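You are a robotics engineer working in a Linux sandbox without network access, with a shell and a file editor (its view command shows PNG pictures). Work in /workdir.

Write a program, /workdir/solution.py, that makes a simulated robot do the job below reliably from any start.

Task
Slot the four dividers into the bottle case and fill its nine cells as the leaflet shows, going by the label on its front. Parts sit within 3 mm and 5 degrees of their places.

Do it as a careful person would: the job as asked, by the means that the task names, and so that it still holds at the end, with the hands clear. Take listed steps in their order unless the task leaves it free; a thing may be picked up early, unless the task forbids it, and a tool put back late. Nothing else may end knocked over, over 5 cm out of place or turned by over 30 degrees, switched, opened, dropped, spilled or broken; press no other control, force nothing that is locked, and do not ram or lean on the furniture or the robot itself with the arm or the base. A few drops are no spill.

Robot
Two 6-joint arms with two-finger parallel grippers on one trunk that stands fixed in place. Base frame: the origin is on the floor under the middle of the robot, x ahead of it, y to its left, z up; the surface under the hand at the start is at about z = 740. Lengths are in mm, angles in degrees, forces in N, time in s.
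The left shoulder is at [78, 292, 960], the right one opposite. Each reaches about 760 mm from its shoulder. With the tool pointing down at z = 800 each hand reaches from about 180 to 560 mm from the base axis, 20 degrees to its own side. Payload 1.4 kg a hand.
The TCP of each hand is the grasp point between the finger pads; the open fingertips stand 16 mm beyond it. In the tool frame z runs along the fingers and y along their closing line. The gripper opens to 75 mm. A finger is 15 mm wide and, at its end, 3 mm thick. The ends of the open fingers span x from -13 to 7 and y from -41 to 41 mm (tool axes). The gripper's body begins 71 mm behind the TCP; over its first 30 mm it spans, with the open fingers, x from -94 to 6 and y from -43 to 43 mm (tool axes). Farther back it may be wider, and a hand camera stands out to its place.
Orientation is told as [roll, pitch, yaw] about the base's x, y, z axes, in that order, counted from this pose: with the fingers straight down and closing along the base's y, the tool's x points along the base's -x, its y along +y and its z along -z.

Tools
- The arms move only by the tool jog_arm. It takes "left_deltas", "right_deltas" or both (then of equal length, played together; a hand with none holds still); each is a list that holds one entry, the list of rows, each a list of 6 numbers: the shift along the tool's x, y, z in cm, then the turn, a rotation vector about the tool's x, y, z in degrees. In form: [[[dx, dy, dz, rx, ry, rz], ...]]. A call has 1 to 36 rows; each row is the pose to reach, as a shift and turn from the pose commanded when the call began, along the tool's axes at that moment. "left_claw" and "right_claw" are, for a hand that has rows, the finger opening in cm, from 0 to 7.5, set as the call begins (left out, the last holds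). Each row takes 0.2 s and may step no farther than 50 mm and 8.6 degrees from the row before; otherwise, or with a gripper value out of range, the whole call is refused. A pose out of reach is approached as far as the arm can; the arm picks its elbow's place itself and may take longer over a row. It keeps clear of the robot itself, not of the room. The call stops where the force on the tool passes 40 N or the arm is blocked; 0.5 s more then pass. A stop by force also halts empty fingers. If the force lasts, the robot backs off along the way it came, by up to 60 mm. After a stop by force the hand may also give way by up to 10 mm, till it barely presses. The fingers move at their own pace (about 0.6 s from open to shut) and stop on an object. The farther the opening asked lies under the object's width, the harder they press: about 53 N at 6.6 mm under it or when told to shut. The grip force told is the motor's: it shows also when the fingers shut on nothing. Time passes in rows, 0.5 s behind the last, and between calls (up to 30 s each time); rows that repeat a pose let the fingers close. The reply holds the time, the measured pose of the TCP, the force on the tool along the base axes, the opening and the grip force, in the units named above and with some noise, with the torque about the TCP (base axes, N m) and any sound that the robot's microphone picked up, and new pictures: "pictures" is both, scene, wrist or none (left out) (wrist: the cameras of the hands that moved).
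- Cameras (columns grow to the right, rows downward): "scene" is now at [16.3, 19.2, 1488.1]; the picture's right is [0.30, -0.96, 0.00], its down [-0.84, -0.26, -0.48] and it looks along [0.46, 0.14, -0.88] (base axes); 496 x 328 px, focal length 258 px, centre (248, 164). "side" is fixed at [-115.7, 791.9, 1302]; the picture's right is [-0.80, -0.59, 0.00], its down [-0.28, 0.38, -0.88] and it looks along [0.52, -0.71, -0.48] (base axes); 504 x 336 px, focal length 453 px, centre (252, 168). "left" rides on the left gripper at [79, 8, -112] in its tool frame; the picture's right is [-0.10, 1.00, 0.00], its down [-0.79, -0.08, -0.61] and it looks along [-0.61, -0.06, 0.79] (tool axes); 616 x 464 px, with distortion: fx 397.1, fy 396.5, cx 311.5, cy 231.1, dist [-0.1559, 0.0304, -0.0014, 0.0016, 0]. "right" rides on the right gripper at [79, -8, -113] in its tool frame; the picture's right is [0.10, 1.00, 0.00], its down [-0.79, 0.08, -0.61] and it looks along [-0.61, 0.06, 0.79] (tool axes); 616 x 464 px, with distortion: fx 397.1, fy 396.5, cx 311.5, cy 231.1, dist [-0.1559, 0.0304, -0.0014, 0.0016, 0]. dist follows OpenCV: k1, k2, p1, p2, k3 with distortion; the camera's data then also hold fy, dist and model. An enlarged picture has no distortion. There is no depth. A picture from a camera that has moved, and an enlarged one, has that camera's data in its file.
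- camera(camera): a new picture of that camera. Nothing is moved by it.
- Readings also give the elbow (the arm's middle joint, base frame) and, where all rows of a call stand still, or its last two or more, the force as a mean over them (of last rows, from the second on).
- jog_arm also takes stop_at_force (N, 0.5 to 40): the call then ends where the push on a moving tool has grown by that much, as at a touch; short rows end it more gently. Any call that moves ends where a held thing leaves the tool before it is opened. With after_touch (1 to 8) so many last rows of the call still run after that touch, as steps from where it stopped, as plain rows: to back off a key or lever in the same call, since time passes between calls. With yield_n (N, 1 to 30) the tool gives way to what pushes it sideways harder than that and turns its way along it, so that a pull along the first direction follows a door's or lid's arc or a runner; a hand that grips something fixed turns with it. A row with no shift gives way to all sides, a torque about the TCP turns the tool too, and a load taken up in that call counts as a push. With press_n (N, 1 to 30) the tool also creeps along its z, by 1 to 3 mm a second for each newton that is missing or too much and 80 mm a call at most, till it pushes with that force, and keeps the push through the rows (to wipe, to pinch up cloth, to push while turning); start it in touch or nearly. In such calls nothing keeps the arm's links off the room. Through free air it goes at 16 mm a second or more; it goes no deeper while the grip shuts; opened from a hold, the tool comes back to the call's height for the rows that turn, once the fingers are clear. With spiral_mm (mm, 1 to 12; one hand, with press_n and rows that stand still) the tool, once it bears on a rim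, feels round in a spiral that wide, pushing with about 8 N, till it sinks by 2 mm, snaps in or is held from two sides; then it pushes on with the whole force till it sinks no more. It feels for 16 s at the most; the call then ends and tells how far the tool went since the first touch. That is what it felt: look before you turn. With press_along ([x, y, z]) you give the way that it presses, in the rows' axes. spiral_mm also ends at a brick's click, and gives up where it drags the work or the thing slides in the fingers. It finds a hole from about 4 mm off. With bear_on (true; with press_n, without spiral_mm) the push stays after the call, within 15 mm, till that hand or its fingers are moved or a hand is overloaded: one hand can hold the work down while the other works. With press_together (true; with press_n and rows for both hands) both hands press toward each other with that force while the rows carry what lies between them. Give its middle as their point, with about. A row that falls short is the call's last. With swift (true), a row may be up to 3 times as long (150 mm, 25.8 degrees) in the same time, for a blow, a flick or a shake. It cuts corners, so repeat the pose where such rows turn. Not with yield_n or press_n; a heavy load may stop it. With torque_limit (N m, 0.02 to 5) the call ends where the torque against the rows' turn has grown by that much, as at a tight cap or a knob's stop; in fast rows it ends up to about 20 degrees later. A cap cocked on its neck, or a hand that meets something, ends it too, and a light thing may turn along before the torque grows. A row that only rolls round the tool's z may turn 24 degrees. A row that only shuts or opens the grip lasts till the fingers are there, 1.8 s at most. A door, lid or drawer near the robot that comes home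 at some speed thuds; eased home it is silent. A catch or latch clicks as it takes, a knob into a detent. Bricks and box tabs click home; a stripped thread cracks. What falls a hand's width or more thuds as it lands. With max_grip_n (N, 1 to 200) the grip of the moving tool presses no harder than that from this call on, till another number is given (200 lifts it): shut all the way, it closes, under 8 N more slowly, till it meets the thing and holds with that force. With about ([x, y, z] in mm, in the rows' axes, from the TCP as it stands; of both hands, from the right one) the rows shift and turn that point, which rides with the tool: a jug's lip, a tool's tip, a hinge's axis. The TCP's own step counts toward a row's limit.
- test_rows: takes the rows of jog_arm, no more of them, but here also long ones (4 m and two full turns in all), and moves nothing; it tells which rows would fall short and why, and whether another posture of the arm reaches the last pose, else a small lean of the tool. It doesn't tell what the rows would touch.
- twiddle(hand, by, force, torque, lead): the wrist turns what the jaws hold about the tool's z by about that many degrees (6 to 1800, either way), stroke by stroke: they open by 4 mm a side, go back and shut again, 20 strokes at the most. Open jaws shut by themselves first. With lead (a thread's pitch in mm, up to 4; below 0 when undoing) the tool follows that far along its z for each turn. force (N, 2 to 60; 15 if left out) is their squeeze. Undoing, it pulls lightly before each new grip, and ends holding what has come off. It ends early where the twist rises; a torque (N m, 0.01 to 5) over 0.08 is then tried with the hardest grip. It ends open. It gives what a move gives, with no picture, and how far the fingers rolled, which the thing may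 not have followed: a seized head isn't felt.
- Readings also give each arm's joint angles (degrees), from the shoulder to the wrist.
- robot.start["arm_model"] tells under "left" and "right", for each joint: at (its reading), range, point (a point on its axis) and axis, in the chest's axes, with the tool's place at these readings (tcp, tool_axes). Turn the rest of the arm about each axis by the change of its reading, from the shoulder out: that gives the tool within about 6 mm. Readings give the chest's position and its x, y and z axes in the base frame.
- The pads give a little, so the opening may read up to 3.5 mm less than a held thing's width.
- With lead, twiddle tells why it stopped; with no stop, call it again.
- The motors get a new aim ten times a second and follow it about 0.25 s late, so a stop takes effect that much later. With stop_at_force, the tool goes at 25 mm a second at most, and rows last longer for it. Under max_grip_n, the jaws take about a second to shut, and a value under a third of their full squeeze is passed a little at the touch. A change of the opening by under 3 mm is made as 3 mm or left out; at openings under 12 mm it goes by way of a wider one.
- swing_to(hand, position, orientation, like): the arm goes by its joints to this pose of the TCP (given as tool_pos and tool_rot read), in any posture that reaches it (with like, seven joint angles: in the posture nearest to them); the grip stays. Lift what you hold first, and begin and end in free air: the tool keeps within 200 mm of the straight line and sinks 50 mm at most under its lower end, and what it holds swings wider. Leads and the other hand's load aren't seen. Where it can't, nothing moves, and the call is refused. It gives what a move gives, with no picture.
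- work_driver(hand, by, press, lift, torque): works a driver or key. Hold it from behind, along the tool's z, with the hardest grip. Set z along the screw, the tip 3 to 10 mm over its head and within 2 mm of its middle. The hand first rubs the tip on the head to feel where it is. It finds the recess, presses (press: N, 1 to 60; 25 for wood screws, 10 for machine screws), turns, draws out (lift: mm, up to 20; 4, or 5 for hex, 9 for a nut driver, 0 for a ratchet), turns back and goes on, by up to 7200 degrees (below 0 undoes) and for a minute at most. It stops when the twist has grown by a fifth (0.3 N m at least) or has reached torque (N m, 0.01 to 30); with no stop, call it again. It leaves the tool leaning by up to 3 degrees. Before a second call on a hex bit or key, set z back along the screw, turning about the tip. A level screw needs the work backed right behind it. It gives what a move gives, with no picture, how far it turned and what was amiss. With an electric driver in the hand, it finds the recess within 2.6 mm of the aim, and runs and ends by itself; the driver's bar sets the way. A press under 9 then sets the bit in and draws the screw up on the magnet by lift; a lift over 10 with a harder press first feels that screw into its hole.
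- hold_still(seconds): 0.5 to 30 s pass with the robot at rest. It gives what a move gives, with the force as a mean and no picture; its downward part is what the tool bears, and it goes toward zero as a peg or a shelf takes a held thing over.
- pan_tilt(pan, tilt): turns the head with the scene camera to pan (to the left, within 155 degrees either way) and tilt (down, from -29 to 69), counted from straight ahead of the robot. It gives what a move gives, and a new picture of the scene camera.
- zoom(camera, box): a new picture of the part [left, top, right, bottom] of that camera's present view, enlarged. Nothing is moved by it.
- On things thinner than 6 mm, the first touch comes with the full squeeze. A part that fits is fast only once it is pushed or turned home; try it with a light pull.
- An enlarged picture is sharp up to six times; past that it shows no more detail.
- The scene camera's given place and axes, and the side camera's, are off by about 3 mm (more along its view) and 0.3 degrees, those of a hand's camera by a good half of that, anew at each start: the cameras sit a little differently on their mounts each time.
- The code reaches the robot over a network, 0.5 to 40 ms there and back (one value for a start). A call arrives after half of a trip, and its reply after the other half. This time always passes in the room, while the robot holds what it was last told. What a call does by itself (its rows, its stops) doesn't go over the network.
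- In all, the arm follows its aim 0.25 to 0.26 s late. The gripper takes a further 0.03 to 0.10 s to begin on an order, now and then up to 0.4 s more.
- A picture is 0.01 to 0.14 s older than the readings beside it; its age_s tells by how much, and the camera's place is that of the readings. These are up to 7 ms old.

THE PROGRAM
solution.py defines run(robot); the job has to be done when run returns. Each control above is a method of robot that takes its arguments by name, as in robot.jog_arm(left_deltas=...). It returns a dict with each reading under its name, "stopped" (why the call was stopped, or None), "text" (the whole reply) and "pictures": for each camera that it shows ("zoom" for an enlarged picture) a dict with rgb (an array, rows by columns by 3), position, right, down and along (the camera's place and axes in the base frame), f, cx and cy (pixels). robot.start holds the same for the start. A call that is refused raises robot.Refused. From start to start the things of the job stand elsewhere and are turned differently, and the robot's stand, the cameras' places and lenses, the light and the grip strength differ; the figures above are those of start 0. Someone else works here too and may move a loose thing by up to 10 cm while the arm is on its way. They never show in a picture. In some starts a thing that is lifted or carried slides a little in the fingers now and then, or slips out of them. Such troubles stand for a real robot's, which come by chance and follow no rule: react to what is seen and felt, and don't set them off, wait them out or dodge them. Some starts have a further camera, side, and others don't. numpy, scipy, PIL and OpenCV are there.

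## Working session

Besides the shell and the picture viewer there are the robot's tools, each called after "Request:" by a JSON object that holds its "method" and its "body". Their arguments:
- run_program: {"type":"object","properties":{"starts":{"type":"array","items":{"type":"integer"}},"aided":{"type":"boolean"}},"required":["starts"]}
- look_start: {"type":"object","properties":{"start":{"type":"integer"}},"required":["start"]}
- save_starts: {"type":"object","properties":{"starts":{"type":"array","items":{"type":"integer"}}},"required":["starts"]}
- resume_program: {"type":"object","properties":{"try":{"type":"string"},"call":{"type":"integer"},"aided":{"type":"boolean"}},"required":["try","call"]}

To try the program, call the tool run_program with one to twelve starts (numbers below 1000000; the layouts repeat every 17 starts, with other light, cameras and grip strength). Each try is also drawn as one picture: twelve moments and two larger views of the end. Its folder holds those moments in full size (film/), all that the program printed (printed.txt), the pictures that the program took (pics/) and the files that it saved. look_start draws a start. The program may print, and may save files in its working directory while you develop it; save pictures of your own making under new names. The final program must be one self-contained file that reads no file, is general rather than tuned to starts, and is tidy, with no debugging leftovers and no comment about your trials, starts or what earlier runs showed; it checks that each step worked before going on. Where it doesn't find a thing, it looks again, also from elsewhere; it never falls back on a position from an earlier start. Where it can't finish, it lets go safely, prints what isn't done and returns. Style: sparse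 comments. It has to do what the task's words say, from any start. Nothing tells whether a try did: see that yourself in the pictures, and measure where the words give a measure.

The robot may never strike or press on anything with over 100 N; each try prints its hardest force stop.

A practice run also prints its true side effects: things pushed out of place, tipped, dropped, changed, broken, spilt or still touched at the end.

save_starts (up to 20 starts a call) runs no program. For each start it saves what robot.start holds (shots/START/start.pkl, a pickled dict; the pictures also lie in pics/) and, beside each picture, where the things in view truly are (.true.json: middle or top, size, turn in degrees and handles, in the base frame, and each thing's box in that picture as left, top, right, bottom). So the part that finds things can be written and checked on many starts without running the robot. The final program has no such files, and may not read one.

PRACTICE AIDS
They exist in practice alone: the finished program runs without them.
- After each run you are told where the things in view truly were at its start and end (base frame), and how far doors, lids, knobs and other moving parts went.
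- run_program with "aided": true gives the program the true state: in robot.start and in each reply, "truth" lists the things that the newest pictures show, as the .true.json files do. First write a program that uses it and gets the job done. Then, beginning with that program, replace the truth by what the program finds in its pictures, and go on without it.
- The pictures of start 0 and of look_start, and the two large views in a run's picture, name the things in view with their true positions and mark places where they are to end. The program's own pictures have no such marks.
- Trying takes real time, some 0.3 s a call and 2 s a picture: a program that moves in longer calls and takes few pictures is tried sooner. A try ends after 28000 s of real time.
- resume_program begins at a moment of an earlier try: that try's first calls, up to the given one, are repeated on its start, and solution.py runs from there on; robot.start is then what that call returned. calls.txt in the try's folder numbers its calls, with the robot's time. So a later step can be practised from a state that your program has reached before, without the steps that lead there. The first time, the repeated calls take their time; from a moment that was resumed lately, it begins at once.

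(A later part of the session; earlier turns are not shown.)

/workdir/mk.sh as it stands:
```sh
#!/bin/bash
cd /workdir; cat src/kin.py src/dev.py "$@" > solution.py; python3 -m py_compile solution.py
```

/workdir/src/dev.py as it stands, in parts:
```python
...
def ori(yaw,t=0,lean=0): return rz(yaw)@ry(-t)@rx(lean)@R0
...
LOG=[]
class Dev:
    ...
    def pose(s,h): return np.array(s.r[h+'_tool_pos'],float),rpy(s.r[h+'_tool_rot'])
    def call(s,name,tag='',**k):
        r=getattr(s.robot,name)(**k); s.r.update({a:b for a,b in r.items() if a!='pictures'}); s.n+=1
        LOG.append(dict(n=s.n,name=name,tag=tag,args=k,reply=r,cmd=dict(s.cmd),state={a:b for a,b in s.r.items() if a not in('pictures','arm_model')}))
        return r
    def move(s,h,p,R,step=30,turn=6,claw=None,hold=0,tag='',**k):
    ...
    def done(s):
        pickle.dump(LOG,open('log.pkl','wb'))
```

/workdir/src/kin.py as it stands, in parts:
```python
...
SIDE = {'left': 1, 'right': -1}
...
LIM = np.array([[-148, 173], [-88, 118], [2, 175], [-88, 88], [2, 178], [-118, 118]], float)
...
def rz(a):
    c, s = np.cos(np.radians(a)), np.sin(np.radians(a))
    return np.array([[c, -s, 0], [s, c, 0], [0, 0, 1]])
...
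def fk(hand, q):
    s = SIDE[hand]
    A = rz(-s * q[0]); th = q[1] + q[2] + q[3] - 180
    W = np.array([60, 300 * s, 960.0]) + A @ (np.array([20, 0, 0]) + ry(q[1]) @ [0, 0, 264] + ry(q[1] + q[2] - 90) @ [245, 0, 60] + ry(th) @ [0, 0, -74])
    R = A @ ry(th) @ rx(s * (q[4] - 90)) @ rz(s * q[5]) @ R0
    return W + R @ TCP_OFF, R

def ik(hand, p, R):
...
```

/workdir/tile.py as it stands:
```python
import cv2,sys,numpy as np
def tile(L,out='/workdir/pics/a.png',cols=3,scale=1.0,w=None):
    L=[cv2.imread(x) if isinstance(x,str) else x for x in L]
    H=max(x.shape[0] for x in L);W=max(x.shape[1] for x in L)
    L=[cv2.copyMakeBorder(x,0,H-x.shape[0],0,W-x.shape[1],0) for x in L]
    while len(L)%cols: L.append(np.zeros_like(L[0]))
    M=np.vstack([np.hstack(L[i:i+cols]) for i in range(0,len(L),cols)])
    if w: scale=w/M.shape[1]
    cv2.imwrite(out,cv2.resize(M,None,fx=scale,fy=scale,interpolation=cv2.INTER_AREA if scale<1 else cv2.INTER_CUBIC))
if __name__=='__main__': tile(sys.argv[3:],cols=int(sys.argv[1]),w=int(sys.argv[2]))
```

```bash
cd /workdir
cat > g3.py <<'E'
import sys; sys.path.insert(0,'src')
from kin import *
import cv2,pickle
from scipy.spatial.transform import Rotation as Rot
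from scipy.optimize import least_squares
from tile import tile
np.set_printoptions(precision=2,suppress=True,linewidth=200)
def rotmat(v): return Rot.from_rotvec(np.radians(v)).as_matrix()
def rotvec(R): return np.degrees(Rot.from_matrix(R).as_rotvec())
class View:
    def __init__(s,p):
        s.rgb=p['rgb']; s.pos=np.array(p['position'],float); A=np.array([p['right'],p['down'],p['along']]).T
        u,_,v=np.linalg.svd(A); s.R=u@v
        s.fx=p['f'];s.fy=p.get('fy',p['f']);s.c=np.array([p['cx'],p['cy']]);s.d=p.get('dist',np.zeros(5))
        f=s.rgb.astype(np.float32); t=f.sum(2)
        s.feat=np.dstack([np.log(t+30),3*(f[...,0]-f[...,2])/(t+30)]); s.dark=cv2.dilate((cv2.blur(f.max(2),(9,9))<32).astype(np.uint8),np.ones((13,13)))
    def px(s,C):
        x,y=C[...,0]/C[...,2],C[...,1]/C[...,2]; r=np.minimum(x*x+y*y,2); k1,k2,p1,p2,k3=s.d; g=1+r*(k1+r*(k2+r*k3))
        return np.stack([s.fx*(x*g+2*p1*x*y+p2*(r+2*x*x)),s.fy*(y*g+p1*(r+2*y*y)+2*p2*x*y)],-1)+s.c
G0=dict(W=79.5,H=85.5,Wi=71.5,Wo=76.5,Hl=82,P=24.5,g=2.2,F=4)
def model(G,eye):
    S=[];B=[]
    def seg(k,a,b,o,kind,cl,n=12):
        R=rz(90*k);a=np.array(a,float);b=np.array(b,float)
        for t in (np.arange(n)+.5)/n: S.append([*(R@(a+(b-a)*t)),*(R@(b-a)/np.linalg.norm(b-a)),*(R@o),kind,cl])
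    W,H,Wi,Wo,Hl,P,g,F=[G[k] for k in G0]
    for k in range(4):
        e=rz(-90*k)@eye
        if e[0]>80: seg(k,[W,-75,0],[W,75,0],[0,0,1],1,1,25)
        else: seg(k,[W,-75,H],[W,75,H],[-1,0,0],1,0,25)
        if (e[0]>80)!=(e[1]>80): seg(k,[W,W,5],[W,W,80],[-1,-1,0],1,2)
        for c in(-48,0,48):
            seg(k,[Wi,c-16,Hl],[Wi,c+16,Hl],[1,0,0],0,3,8)
            if e[0]<0: seg(k,[Wo,c-16,Hl],[Wo,c+16,Hl],[-1,0,0],0,4,8)
            if e[0]<0: seg(k,[Wi,c-16,F],[Wi,c+16,F],[-1,0,0],0,6,8)
        if e[0]<30:
          for sg in(-1,1):
            for d in(-1,1):
                if d*(e[1]-sg*P)>0: seg(k,[Wi,sg*P+d*g,10],[Wi,sg*P+d*g,72],[0,d,0],0,5)
    return np.array(S)
def visible(S,eye):
    P=S[:,:3];D=eye-P;ok=np.ones(len(P),bool)
    for k in range(4):
        R=rz(90*k); p=P@R;d=D@R
        lo=np.array([72.5,-78.5,1]);hi=np.array([78.5,78.5,81])
        for lo,hi in(([72.5,-78.5,1],[78.5,78.5,81]),([77,-78.5,1],[78.5,78.5,85])):
            a=(np.array(lo)-p)/d;b=(np.array(hi)-p)/d
            t0=np.minimum(a,b).max(1);t1=np.maximum(a,b).min(1)
            ok&=~((t1>t0)&(t1>0.02))
    return ok
def prof(v,uv,n,kind,s):
    t=n[:,::-1]*[1,-1];out=0
    for o in(-1.5,0,1.5):
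        X=(uv[:,None]+s[None,:,None]*n[:,None]+o*t[:,None]).astype(np.float32)
        f=cv2.remap(v.feat,X[...,0],X[...,1],cv2.INTER_LINEAR,borderMode=cv2.BORDER_REPLICATE)
        out=out+f[np.arange(len(uv)),:,kind]
    return out/3
def cam(v,x): return v.pos+x[:3],rotmat(x[3:6])@v.R
def proj(v,x,P):
    p,R=cam(v,x); return v.px((P-p)@R)
def normals(v,x,S):
    uv=proj(v,x,S[:,:3]);t=proj(v,x,S[:,:3]+S[:,3:6])-uv;o=proj(v,x,S[:,:3]+S[:,6:9])-uv
    n=t[:,::-1]*[1,-1];n/=np.linalg.norm(n,axis=1)[:,None];n*=np.sign((n*o).sum(1))[:,None]
    return uv,n
def match(v,x,G,r):
    S=model(G,cam(v,x)[0]);uv,n=normals(v,x,S);h,w=v.rgb.shape[:2]
    ok=visible(S,cam(v,x)[0])&(uv>3).all(1)&(uv<[w-4,h-4]).all(1)
    ok&=v.dark[np.clip(uv[:,1],0,h-1).astype(int),np.clip(uv[:,0],0,w-1).astype(int)]==0
    s=np.arange(-r-1.5,r+1.6,.5);f=prof(v,uv,n,S[:,9].astype(int),s);g=f[:,4:]-f[:,:-4];s=s[2:-2]
    pk=(g[:,1:-1]>g[:,:-2])&(g[:,1:-1]>=g[:,2:])&(g[:,1:-1]>.12)
    sc=pk*np.minimum(g[:,1:-1],.6)*np.exp(-(s[1:-1]/r)**2);i=sc.argmax(1)+1;ok&=sc.max(1)>0;a=np.arange(len(i))
    y0,y1,y2=g[a,i-1],g[a,i],g[a,i+1];off=s[i]+.25*(y0-y2)/np.minimum(y0-2*y1+y2,-1e-6)
    return ok,uv+n*off[:,None],n,cam(v,x)[0]
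def coarse(v,G):
    x=np.zeros(6);S=model(G,v.pos);S=S[visible(S,v.pos)]
    f=cv2.GaussianBlur(v.feat,(0,0),2.5);gx=cv2.Sobel(f,-1,1,0)/8;gy=cv2.Sobel(f,-1,0,1)/8;best=(-1e9,)
    for a in np.arange(-7,7.1,.7):
      for b in np.arange(-7,7.1,.7):
        for c in(-3,-1,1,3):
            x[3:]=v.R@[a,b,c];uv,n=normals(v,x,S[::3]);h,w=v.rgb.shape[:2];k=S[::3,9].astype(int)
            X=np.clip(uv[:,0],0,w-1).astype(int);Y=np.clip(uv[:,1],0,h-1).astype(int)
            sc=np.clip(gx[Y,X,k]*n[:,0]+gy[Y,X,k]*n[:,1],0,.08).sum()
            if sc>best[0]:best=(sc,x.copy())
    return best[1]
def fit(v,G,x):
    for r in(10,7,5,3,2,2):
        ok,m,n,eye=match(v,x,G,r);P=model(G,eye)[ok,:3]
        x=least_squares(lambda x:((proj(v,x,P)-m[ok])*n[ok]).sum(1),x,loss='cauchy',f_scale=r/4).x
    return x
if __name__=='__main__':
    L=pickle.load(open('runs/003_start0/log.pkl','rb'));V=[];X=[];E=[]
    Rc=rz(98);pc=np.array([434,213,740.])
    for e in L:
        for p in e['reply'].get('pictures',{}).values():
            v=View(p);v.pos=Rc.T@(v.pos-pc);v.R=Rc.T@v.R;V.append(v);X.append(fit(v,G0,coarse(v,G0)));E.append(e)
    G=dict(G0);free=['H','Wi','Wo','Hl','P','g','F']
    for it in range(3):
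        M=[match(v,x,G,[3,2,2][it]) for v,x in zip(V,X)]
        def res(z):
            g=dict(G);g.update(zip(free,z))
            return np.concatenate([((proj(v,z[len(free)+6*i:][:6],model(g,m[3])[m[0],:3])-m[1][m[0]])*m[2][m[0]]).sum(1) for i,(v,m) in enumerate(zip(V,M))])
        z=least_squares(res,np.r_[[G[k] for k in free],np.concatenate(X)],loss='cauchy',f_scale=.5,max_nfev=4).x
        G.update(zip(free,z));X=list(z[len(free):].reshape(-1,6));print({k:round(float(a),2) for k,a in G.items()},np.median(abs(res(z))))
    ims=[]
    for v,x,e in zip(V,X,E):
        p,R=cam(v,x);tp=Rc.T@(np.array(e['state']['left_tool_pos'])-pc);d=p+rotmat(x[3:])@(tp-v.pos)-tp
        print(e['n'],np.delete(e['state']['left_joint angles'],2),'cam',Rc@x[:3],'rot',Rc@x[3:],'tcp',Rc@d)
        im=cv2.resize(v.rgb[:,:,::-1],None,fx=1,fy=1);S=model(G,p);ok=match(v,x,G,2)[0]
        for u,o in zip(proj(v,x,S[:,:3]),ok):cv2.circle(im,tuple(np.int32(u*16)),14,(0,255,0) if o else(0,0,255),-1,cv2.LINE_AA,4)
        ims.append(im)
    tile([ims[i] for i in(1,2,7,9)],cols=2)
E
time python3 g3.py
```

```text
{'W': 79.5, 'H': 86.74, 'Wi': 71.27, 'Wo': 76.62, 'Hl': 81.81, 'P': 23.54, 'g': 1.19, 'F': 4.06} 0.3080410548437047
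{'W': 79.5, 'H': 86.74, 'Wi': 71.27, 'Wo': 76.62, 'Hl': 81.81, 'P': 23.54, 'g': 1.19, 'F': 4.06} 0.307160772383211
{'W': 79.5, 'H': 86.74, 'Wi': 71.27, 'Wo': 76.62, 'Hl': 81.81, 'P': 23.54, 'g': 1.19, 'F': 4.06} 0.307160772383211
2 [13.3 26.5 89.5 64.7 90.5 13.4] cam [-4.74 -2.24  0.64] rot [-1.77 -0.99  1.86] tcp [-2.55 -3.12  2.25]
3 [13.3 29.2 93.6 56.5 90.5 13.4] cam [-4.1  -2.51  0.64] rot [-1.69 -1.01  1.87] tcp [-1.88 -3.09  2.33]
4 [12.4 33.  83.7 62.2 90.5 56.4] cam [-0.12 -3.15  3.7 ] rot [-1.3  -0.79  1.64] tcp [ 0.01 -3.82  3.49]
5 [12.5 29.9 91.4 60.2 90.5 96.8] cam [2.85 0.71 4.53] rot [-1.3  -0.54  1.81] tcp [ 1.46 -1.44  2.9 ]
6 [ 13.2  30.2  90.8  60.5  90.5 -70.9] cam [-7.5   7.11 -3.7 ] rot [-2.39 -0.7   2.19] tcp [-3.03  2.46 -0.32]
7 [13.4 29.1 87.7 63.6 90.4 12.5] cam [-4.17 -1.94 -0.26] rot [-1.86 -1.05  1.74] tcp [-1.84 -3.14  1.51]
8 [11.9 44.8 65.8 86.9 86.9 11.2] cam [-5.38 -1.68 -1.29] rot [-1.46 -1.91  2.3 ] tcp [-0.7  -3.25  0.38]
9 [ 13.7  18.  108.3  35.1  94.1  12.8] cam [-3.66  0.51  0.85] rot [-2.47 -0.56  1.13] tcp [-2.69 -0.69  2.39]
10 [13.3 25.1 91.8 61.5 91.  12.9] cam [-4.52 -2.53  0.43] rot [-1.82 -1.12  1.8 ] tcp [-2.13 -3.35  2.35]
11 [13.3 25.1 91.8 61.5 91.  12.9] cam [-4.73 -1.81  0.97] rot [-1.98 -1.    1.75] tcp [-2.54 -2.99  2.75]
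36 [12.9 26.4 90.4 62.4 90.7 12.8] cam [-4.12  0.77  0.94] rot [-2.08 -0.99  1.99] tcp [-1.93 -0.36  2.67]
37 [12.9 26.4 90.4 62.4 90.7 12.8] cam [-4.21 -0.93  0.39] rot [-1.81 -1.05  2.09] tcp [-1.9  -1.39  2.16]
real	0m23.151s
user	0m23.298s
sys	0m0.168s
```

View /workdir/pics/a.png

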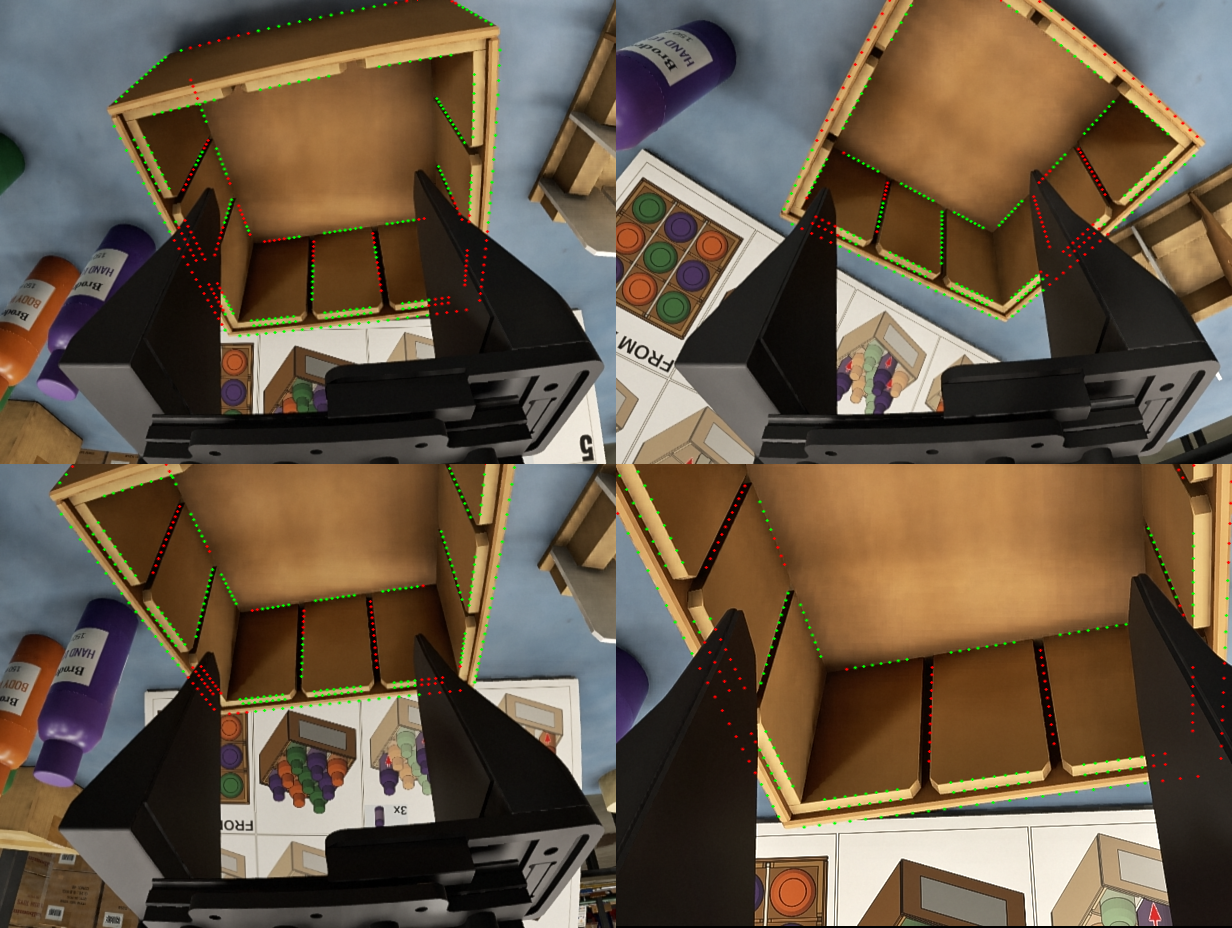

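```bash
cd /workdir; cat > exp/e2.py <<'E'
def ok(h,p,R):
    q,m=ik(h,np.array(p,float),R); return m>8 and (q>LIM[:,0]+3).all() and (q<LIM[:,1]-3).all()
def jmove(D,h,p,R,**k):
    if not ok(h,p,R): print('skip',p); return None
    return D.move(h,p,R,hold=1,**k)
def run(robot):
    D=Dev(robot); h='left'
    C=np.array([434,213,0.]); K=np.array([398,444,0.])
    for (dx,dy,z,yaw,t) in [(-70,0,900,0,0),(-20,0,870,-10,10),(0,-30,880,45,0),(0,-30,860,81,0),(25,-30,850,81,20),(0,30,880,-50,0),(0,30,860,-85,0)]:
        jmove(D,h,K+[dx,dy,z],ori(yaw,t),pictures='wrist',tag='rack')
    D.call('zoom',camera='left',box=[154,116,462,348])
    jmove(D,h,[300,400,930],ori(0,0))
    D.call('zoom',camera='scene',box=[110,95,200,175])
    g='right'
    for (x,y,z,yaw,t) in [(384,-225,920,0,0),(384,-225,895,0,20),(421,-112,900,30,20),(421,-31,920,45,30),(400,100,960,50,40),(370,150,920,60,45)]:
        jmove(D,g,[x,y,z],ori(yaw,t),pictures='wrist',tag='bottle')
    jmove(D,g,[330,-120,1000],ori(85,0),claw=20)
    jmove(D,h,[330,170,1000],ori(-85,20),pictures='both',claw=20)
    jmove(D,g,[330,-120,1000],ori(0,0),pictures='both')
    jmove(D,h,[330,170,1000],ori(-85,50),pictures='both')
    jmove(D,g,[330,-120,1000],ori(85,50),pictures='both')
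    jmove(D,h,[330,170,1000],ori(0,0),pictures='both')
    jmove(D,g,[300,-350,1000],ori(0,0))
    # drag the case by its right wall
    W=C+rz(8)@[0,-76,0]
    jmove(D,h,W+[0,0,900],ori(8,0),claw=40)
    jmove(D,h,W+[0,0,818],ori(8,0),step=10,stop_at_force=25,pictures='wrist')
    jmove(D,h,W+[0,0,818],ori(8,0),claw=0,max_grip_n=25,pictures='wrist')
    jmove(D,h,W+[70,0,818],ori(8,0),step=5,stop_at_force=25,pictures='both')
    D.move(h,*D.cmd[h],claw=40,hold=3)
    D.move(h,D.cmd[h][0]+[0,0,90],D.cmd[h][1],hold=1)
    # push the rack by a divider
    W=np.array([324,456,0.])
    jmove(D,h,W+[0,0,900],ori(81,0),claw=30)
    jmove(D,h,W+[0,0,822],ori(81,0),step=10,stop_at_force=25,pictures='wrist')
    jmove(D,h,W+[0,0,822],ori(81,0),claw=0,max_grip_n=200,pictures='wrist')
    jmove(D,h,W+[0,30,822],ori(81,0),step=5,stop_at_force=25,pictures='both')
    D.move(h,D.cmd[h][0]+[0,0,90],D.cmd[h][1],hold=1,pictures='both')
    D.done()
E
./mk.sh exp/e2.py
```

```text
(no output)
```

Request:
{"method": "run_program", "body": {"starts": [0], "aided": true}}

```text
start 0: the program ran to its end; ended at 79 s after 33 calls; force stops 0; side effects: none; picture: runs/004_start0/film.png
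truly, at the start (base frame, mm): bottle case middle [434.0, 213.0, 783.0], turned 98.0 degrees; divider middle [324.0, 456.0, 785.0], turned -99.0 degrees; divider middle [373.0, 448.0, 785.0], turned -99.0 degrees; divider middle [423.0, 441.0, 785.0], turned -99.0 degrees; divider middle [472.0, 433.0, 785.0], turned -99.0 degrees; body wash bottle middle [285.0, 96.0, 808.0], turned 175.0 degrees; shampoo bottle middle [314.0, -21.0, 808.0], turned -136.0 degrees; hand lotion bottle middle [336.0, -145.0, 808.0], turned -142.0 degrees; shampoo bottle middle [421.0, -31.0, 808.0], turned -116.0 degrees; hand lotion bottle middle [421.0, -112.0, 808.0], turned -100.0 degrees; body wash bottle middle [384.0, -225.0, 808.0], turned -91.0 degrees; hand lotion bottle middle [512.0, 49.0, 808.0], turned -73.0 degrees; body wash bottle middle [544.0, -38.0, 808.0], turned -86.0 degrees; shampoo bottle middle [615.0, -115.0, 808.0], turned -47.0 degrees; divider holder middle [398.0, 444.0, 754.0], turned -99.0 degrees
truly, at the end (base frame, mm): bottle case middle [434.0, 209.0, 783.0], turned 99.0 degrees; divider middle [361.0, 474.0, 800.0], turned -99.0 degrees; divider middle [375.0, 448.0, 785.0], turned -99.0 degrees; divider middle [423.0, 441.0, 785.0], turned -99.0 degrees; divider middle [472.0, 433.0, 785.0], turned -99.0 degrees; body wash bottle middle [285.0, 96.0, 808.0], turned 175.0 degrees; shampoo bottle middle [314.0, -21.0, 808.0], turned -136.0 degrees; hand lotion bottle middle [336.0, -145.0, 808.0], turned -142.0 degrees; shampoo bottle middle [421.0, -31.0, 808.0], turned -116.0 degrees; hand lotion bottle middle [421.0, -112.0, 808.0], turned -100.0 degrees; body wash bottle middle [384.0, -225.0, 808.0], turned -91.0 degrees; hand lotion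 bottle middle [512.0, 49.0, 808.0], turned -73.0 degrees; body wash bottle middle [544.0, -38.0, 808.0], turned -86.0 degrees; shampoo bottle middle [615.0, -115.0, 808.0], turned -47.0 degrees; divider holder middle [398.0, 444.0, 754.0], turned -99.0 degrees; leaflet middle [709.0, 244.0, 873.0], turned -90.0 degrees
.  -2.  -3.8] [-0.01  1.7   0.4 ] F [5.6, 0.2, 0.4] w 74.9 
13 bottle right t=26.7 cmd [ 421. -112.  900.] err [ 0.3 -3.8  3.1] [ 0.36 -0.83 -1.23] F [-7.1, -3.9, -1.1] w 74.9 
14 bottle right t=28.3 cmd [421. -31. 920.] err [-3.6 -6.7  1.2] [-0.7   0.72 -1.3 ] F [-6.7, -3.8, -1.7] w 74.9 
15 bottle right t=30.0 cmd [400. 100. 960.] err [-4.9 -4.5  3.5] [-0.33  0.07  0.97] F [-5.7, -7.4, -2.7] w 74.9 
16 bottle right t=31.3 cmd [370. 150. 920.] err [ 3.  -2.7 11.4] [ 0.38 -0.14 -1.23] F [1.5, 0.8, 2.4] w 74.9 
17  right t=34.1 cmd [ 330. -120. 1000.] err [ -0.6   2.6 -10.3] [-0.36  1.54 -0.41] F [-0.9, 1.0, -2.0] w 19.9 
18  left t=37.8 cmd [ 330.  170. 1000.] err [ 0.8  3.4 -0.9] [ 0.44 -0.43  1.27] F [-3.9, 1.9, -3.2] w 19.9 
19  right t=41.5 cmd [ 330. -120. 1000.] err [ 1.8  3.4 -0.6] [0.3 0.2 1.1] F [3.9, 4.0, 2.8] w 19.9 
20  left t=43.3 cmd [ 330.  170. 1000.] err [-0.2  2.1 -3.5] [1.46 1.4  0.36] F [5.4, -0.4, 2.7] w 19.9 
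21  right t=47.4 cmd [ 330. -120. 1000.] err [ 2.4  1.  -0.3] [-0.66  0.46 -0.84] F [3.2, 1.7, 2.0] w 19.9 
22  left t=51.6 cmd [ 330.  170. 1000.] err [-1.5  1.   1.1] [-0.8 -0.5 -0.3] F [-6.6, 3.7, -3.4] w 19.9 
23  right t=55.7 cmd [ 300. -350. 1000.] err [-1.9  3.6 -0.8] [ 0.6  -0.39  1.2 ] F [-4.6, 3.1, -3.3] w 19.9 
24  left t=57.6 cmd [444.58 137.74 900.  ] err [-6.48 -2.84  4.8 ] [-0.24  0.27 -1.  ] F [-9.3, 2.9, -1.5] w 39.8 
25  left t=61.6 cmd [444.58 137.74 818.  ] err [ 1.32 -3.74 12.1 ] [-0.67 -1.   -0.61] F [-0.4, -0.5, 2.1] w 39.8 
26  left t=64.1 cmd [444.58 137.74 818.  ] err [ 0.52 -2.64  9.7 ] [-0.39 -0.86 -0.6 ] F [-6.2, 1.7, 2.6] w 8.9 
skip [514.58 137.74 818.  ]
27  left t=65.7 cmd [444.58 137.74 818.  ] err [ 0.82 -2.64  9.2 ] [-0.46 -1.07 -0.61] F [1.7, -1.0, 2.7] w 39.8 
28  left t=67.0 cmd [444.58 137.74 908.  ] err [-2.88 -0.54 -8.8 ] [ 0.22  0.63 -0.6 ] F [-0.1, -0.2, -1.5] w 39.8 
29  left t=70.4 cmd [324. 456. 900.] err [-5.  -2.8 -1.8] [-0.21  1.15 -0.9 ] F [-3.3, -2.2, -1.9] w 31.7 
30  left t=74.3 cmd [324. 456. 822.] err [0.8 2.5 7.5] [ 1.04 -0.47 -0.4 ] F [-0.7, -1.8, 2.8] w 31.7 
31  left t=75.4 cmd [324. 456. 822.] err [-3.2  2.3  7.4] [ 1.09  0.43 -1.09] F [-0.4, 0.7, 7.1] w 2.2 
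32  left t=77.3 cmd [324. 486. 822.] err [ -5.9 -18.5  10.8] [-2.81  0.77 -0.91] F [-4.7, -8.3, 6.5] w 1.9 
33  left t=79.3 cmd [324. 486. 912.] err [ 1.3 -6.6 -4.2] [-0.79  0.13 -0.7 ] F [-0.4, -0.2, -0.1] w 0.0 stopped in row 4 (left hand): the held thing left the tool; the commanded pose is now the measured one
```

```bash
cd /workdir; cat runs/004*/printed.txt | head -22; ls runs/004*/pics/*.png | xargs -n1 basename | tr '\n' ' '
```

```text
1 rack left t=2.8 cmd [328. 444. 900.] err [-6.5 -3.1  0.5] [0.3 0.8 0.5] F [-5.3, -3.3, -0.8] w 74.9 
2 rack left t=4.1 cmd [378. 444. 870.] err [-0.5  3.8  7.5] [ 0.86 -0.24  1.16] F [-1.4, 0.3, 1.8] w 74.9 
3 rack left t=6.8 cmd [398. 414. 880.] err [-0.9  1.4  3.5] [-0.07 -0.92 -0.5 ] F [-7.3, -1.0, -1.1] w 74.9 
4 rack left t=8.9 cmd [398. 414. 860.] err [-1.1 -4.  -3.9] [-0.85  0.95 -1.01] F [6.4, 1.7, 0.1] w 74.9 
5 rack left t=10.5 cmd [423. 414. 850.] err [-3.3 -2.2 -6.2] [-1.49  1.39 -0.31] F [7.6, 1.9, -1.7] w 74.9 
6 rack left t=15.6 cmd [398. 474. 880.] err [ 0.  -1.3  3.3] [ 0.73 -0.56  0.6 ] F [-6.5, -3.5, -1.0] w 74.9 
7 rack left t=17.6 cmd [398. 474. 860.] err [-2.  -0.8 -5.6] [-0.04  1.5   0.4 ] F [7.4, 1.4, -0.9] w 74.9 
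9  left t=21.3 cmd [300. 400. 930.] err [ 5.1  2.6 -2.2] [ 0.3  0.1 -1.2] F [4.5, 1.1, 0.3] w 74.9 
11 bottle right t=23.5 cmd [ 384. -225.  920.] err [-5.9 -2.1  1.3] [0.1 0.7 0.5] F [-7.1, -1.9, -1.3] w 74.9 
12 bottle right t=25.0 cmd [ 384. -225.  895.] err [-2.  -2.  -3.8] [-0.01  1.7   0.4 ] F [5.6, 0.2, 0.4] w 74.9 
13 bottle right t=26.7 cmd [ 421. -112.  900.] err [ 0.3 -3.8  3.1] [ 0.36 -0.83 -1.23] F [-7.1, -3.9, -1.1] w 74.9 
14 bottle right t=28.3 cmd [421. -31. 920.] err [-3.6 -6.7  1.2] [-0.7   0.72 -1.3 ] F [-6.7, -3.8, -1.7] w 74.9 
15 bottle right t=30.0 cmd [400. 100. 960.] err [-4.9 -4.5  3.5] [-0.33  0.07  0.97] F [-5.7, -7.4, -2.7] w 74.9 
16 bottle right t=31.3 cmd [370. 150. 920.] err [ 3.  -2.7 11.4] [ 0.38 -0.14 -1.23] F [1.5, 0.8, 2.4] w 74.9 
17  right t=34.1 cmd [ 330. -120. 1000.] err [ -0.6   2.6 -10.3] [-0.36  1.54 -0.41] F [-0.9, 1.0, -2.0] w 19.9 
18  left t=37.8 cmd [ 330.  170. 1000.] err [ 0.8  3.4 -0.9] [ 0.44 -0.43  1.27] F [-3.9, 1.9, -3.2] w 19.9 
19  right t=41.5 cmd [ 330. -120. 1000.] err [ 1.8  3.4 -0.6] [0.3 0.2 1.1] F [3.9, 4.0, 2.8] w 19.9 
20  left t=43.3 cmd [ 330.  170. 1000.] err [-0.2  2.1 -3.5] [1.46 1.4  0.36] F [5.4, -0.4, 2.7] w 19.9 
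21  right t=47.4 cmd [ 330. -120. 1000.] err [ 2.4  1.  -0.3] [-0.66  0.46 -0.84] F [3.2, 1.7, 2.0] w 19.9 
22  left t=51.6 cmd [ 330.  170. 1000.] err [-1.5  1.   1.1] [-0.8 -0.5 -0.3] F [-6.6, 3.7, -3.4] w 19.9 
23  right t=55.7 cmd [ 300. -350. 1000.] err [-1.9  3.6 -0.8] [ 0.6  -0.39  1.2 ] F [-4.6, 3.1, -3.3] w 19.9 
24  left t=57.6 cmd [444.58 137.74 900.  ] err [-6.48 -2.84  4.8 ] [-0.24  0.27 -1.  ] F [-9.3, 2.9, -1.5] w 39.8 
000_left.png 000_right.png 000_scene.png 000_side.png 001_left.png 002_left.png 003_left.png 005_left.png 006_left.png 007_left.png 009_left.png 010_zoom.png 013_zoom.png 014_right.png 015_right.png 016_right.png 018_right.png 019_right.png 020_right.png 023_left.png 023_scene.png 024_right.png 024_scene.png 025_left.png 025_scene.png 026_right.png 026_scene.png 027_left.png 027_scene.png 031_left.png 032_left.png 038_left.png 039_left.png 040_left.png 040_scene.png 041_left.png 041_scene.png 
```

```bash
cd /workdir; P=runs/004_start0/pics; python3 tile.py 3 1848 $P/002_left.png $P/003_left.png $P/005_left.png $P/006_left.png $P/009_left.png $P/010_zoom.png $P/038_left.png $P/039_left.png $P/040_left.png
```

```text
(no output)
```

View /workdir/pics/a.png

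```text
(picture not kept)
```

```bash
cd /workdir; P=runs/004_start0/pics; python3 tile.py 3 1848 $P/014_right.png $P/015_right.png $P/016_right.png $P/018_right.png $P/020_right.png $P/025_left.png $P/026_right.png $P/027_left.png $P/024_right.png; cp pics/a.png pics/b.png
```

```text
(no output)
```

View /workdir/pics/b.png

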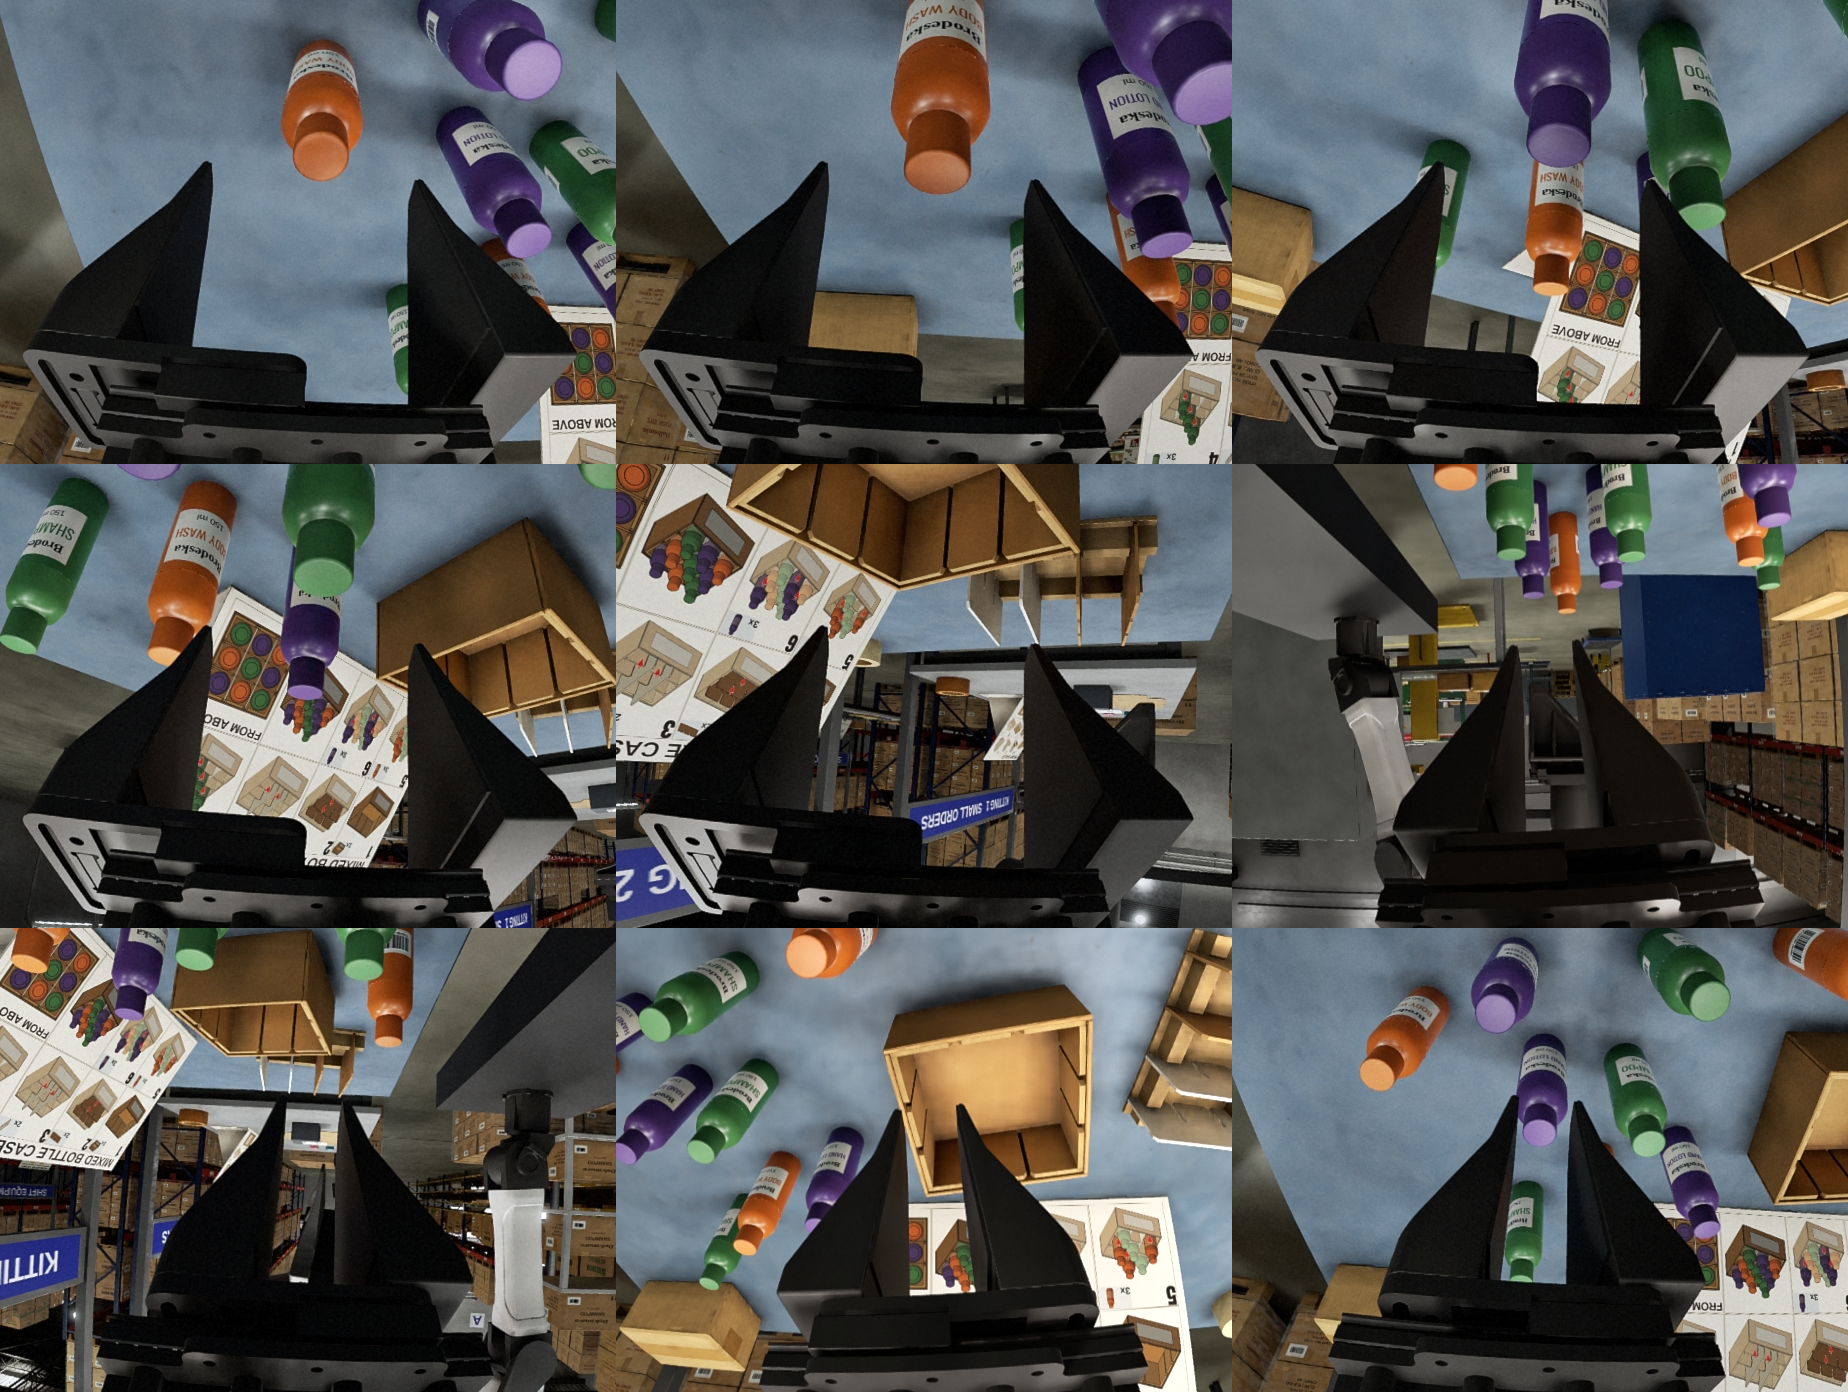

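```bash
cd /workdir
cat > exp/e3.py <<'E'
BAND=np.array([.4,1.4,.85,.75,.5,.55])
def okq(h,p,R,m0=12):
    q,m=ik(h,np.array(p,float),R); return q if m>m0 and (q>LIM[:,0]+4).all() and (q<LIM[:,1]-4).all() else None
def readq(D,h): return ik(h,*D.pose(h))[0]
def jgo(D,h,q,tag='',claw=None,fast=1,**k):
    q0=readq(D,h); d=q-q0
    pts=[fk(h,q0+d*t) for t in np.linspace(0,1,9)]
    n=max(sum(np.linalg.norm(a[0]-b[0]) for a,b in zip(pts,pts[1:]))/32,sum(np.linalg.norm(rotvec(a[1].T@b[1])) for a,b in zip(pts,pts[1:]))/5)
    if n>26:
        jgo(D,h,q0+d/2,claw=claw); return jgo(D,h,q,tag,claw,fast,**k)
    n=int(np.ceil(n))+2
    t=np.arange(1,n+1)/n; t=t*t*(3-2*t)
    sg=np.sign(d)*(abs(d)>.07)
    Q=[q0+d*u+sg*BAND*min(1,(i+1)/2) for i,u in enumerate(t)]
    p0,Ra=D.cmd[h]; rows=[]
    for x in Q:
        p,R=fk(h,x); rows.append([*map(float,Ra.T@(p-p0)/10),*map(float,rotvec(Ra.T@R))])
    k[h+'_deltas']=[rows]
    if claw is not None: k[h+'_claw']=claw/10
    D.cmd[h]=(p,R)
    r=D.call('jog_arm',tag,**k); LOG[-1].update(h=h,q0=q0,qd=q,qc=Q[-1],q=readq(D,h))
    if r['stopped']: D.cmd[h]=D.pose(h)
    print(D.n,tag,h,'d',d,'res',readq(D,h)-q,D.pose(h)[0]-fk(h,q)[0],r['stopped'] or '')
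    return r
def run(robot):
    D=Dev(robot); rng=np.random.default_rng(1)
    c=[t for t in robot.start['truth'] if t['name']=='bottle case'][0]; C=np.array(c['centre'])
    for h in ('right','left'):
        s=SIDE[h]; o='left' if h=='right' else 'right'
        jgo(D,o,okq(o,[240,-s*480,990],ori(-s*40,0)))
        n=0
        while n<26:
            R=ori(rng.uniform(-100,100),rng.uniform(-25,45),rng.uniform(-20,20))
            ax=R@np.array([-.5+rng.uniform(-.08,.08),rng.uniform(-.2,.2),.86]); p=C-ax*rng.uniform(230,420)-R@[79,0,-112]
            q=okq(h,p,R)
            if q is None or p[2]<935 or p[0]>520 or p[0]<200 or p[2]>1100 or (p+R@[79,0,-112])[2]<960: continue
            q0=readq(D,h)
            if min(fk(h,q0+(q-q0)*t)[0][2] for t in np.linspace(0,1,20))<925: continue
            n+=1
            jgo(D,h,q,'view',claw=40,pictures='wrist')
            if n%4==0:
                sg=np.sign(q-q0)
                jgo(D,h,q+2.5*sg,'away'); jgo(D,h,q,'back',pictures='wrist')
                for a in (1,.5,.25): jgo(D,h,q+rng.uniform(-a,a,6),'small')
    h='left'; a=c['yaw']%90; a-=90*(a>45)
    W=C*[1,1,0]+rz(a)@[0,76,0]
    D.move(h,W+[0,0,930],ori(a,20),claw=50)
    D.move(h,W+[0,0,800],ori(a,20),step=10,stop_at_force=25,pictures='wrist')
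    D.move(h,*D.cmd[h],claw=0,hold=5,max_grip_n=25,pictures='wrist')
    D.move(h,W+[-110,0,800],ori(a+40,20),step=5,turn=2,pictures='both')
    D.move(h,*D.cmd[h],claw=30,hold=3)
    D.move(h,D.cmd[h][0]+[0,0,120],D.cmd[h][1],hold=1)
    D.done()
E
./mk.sh exp/e3.py
```

```text
(no output)
```

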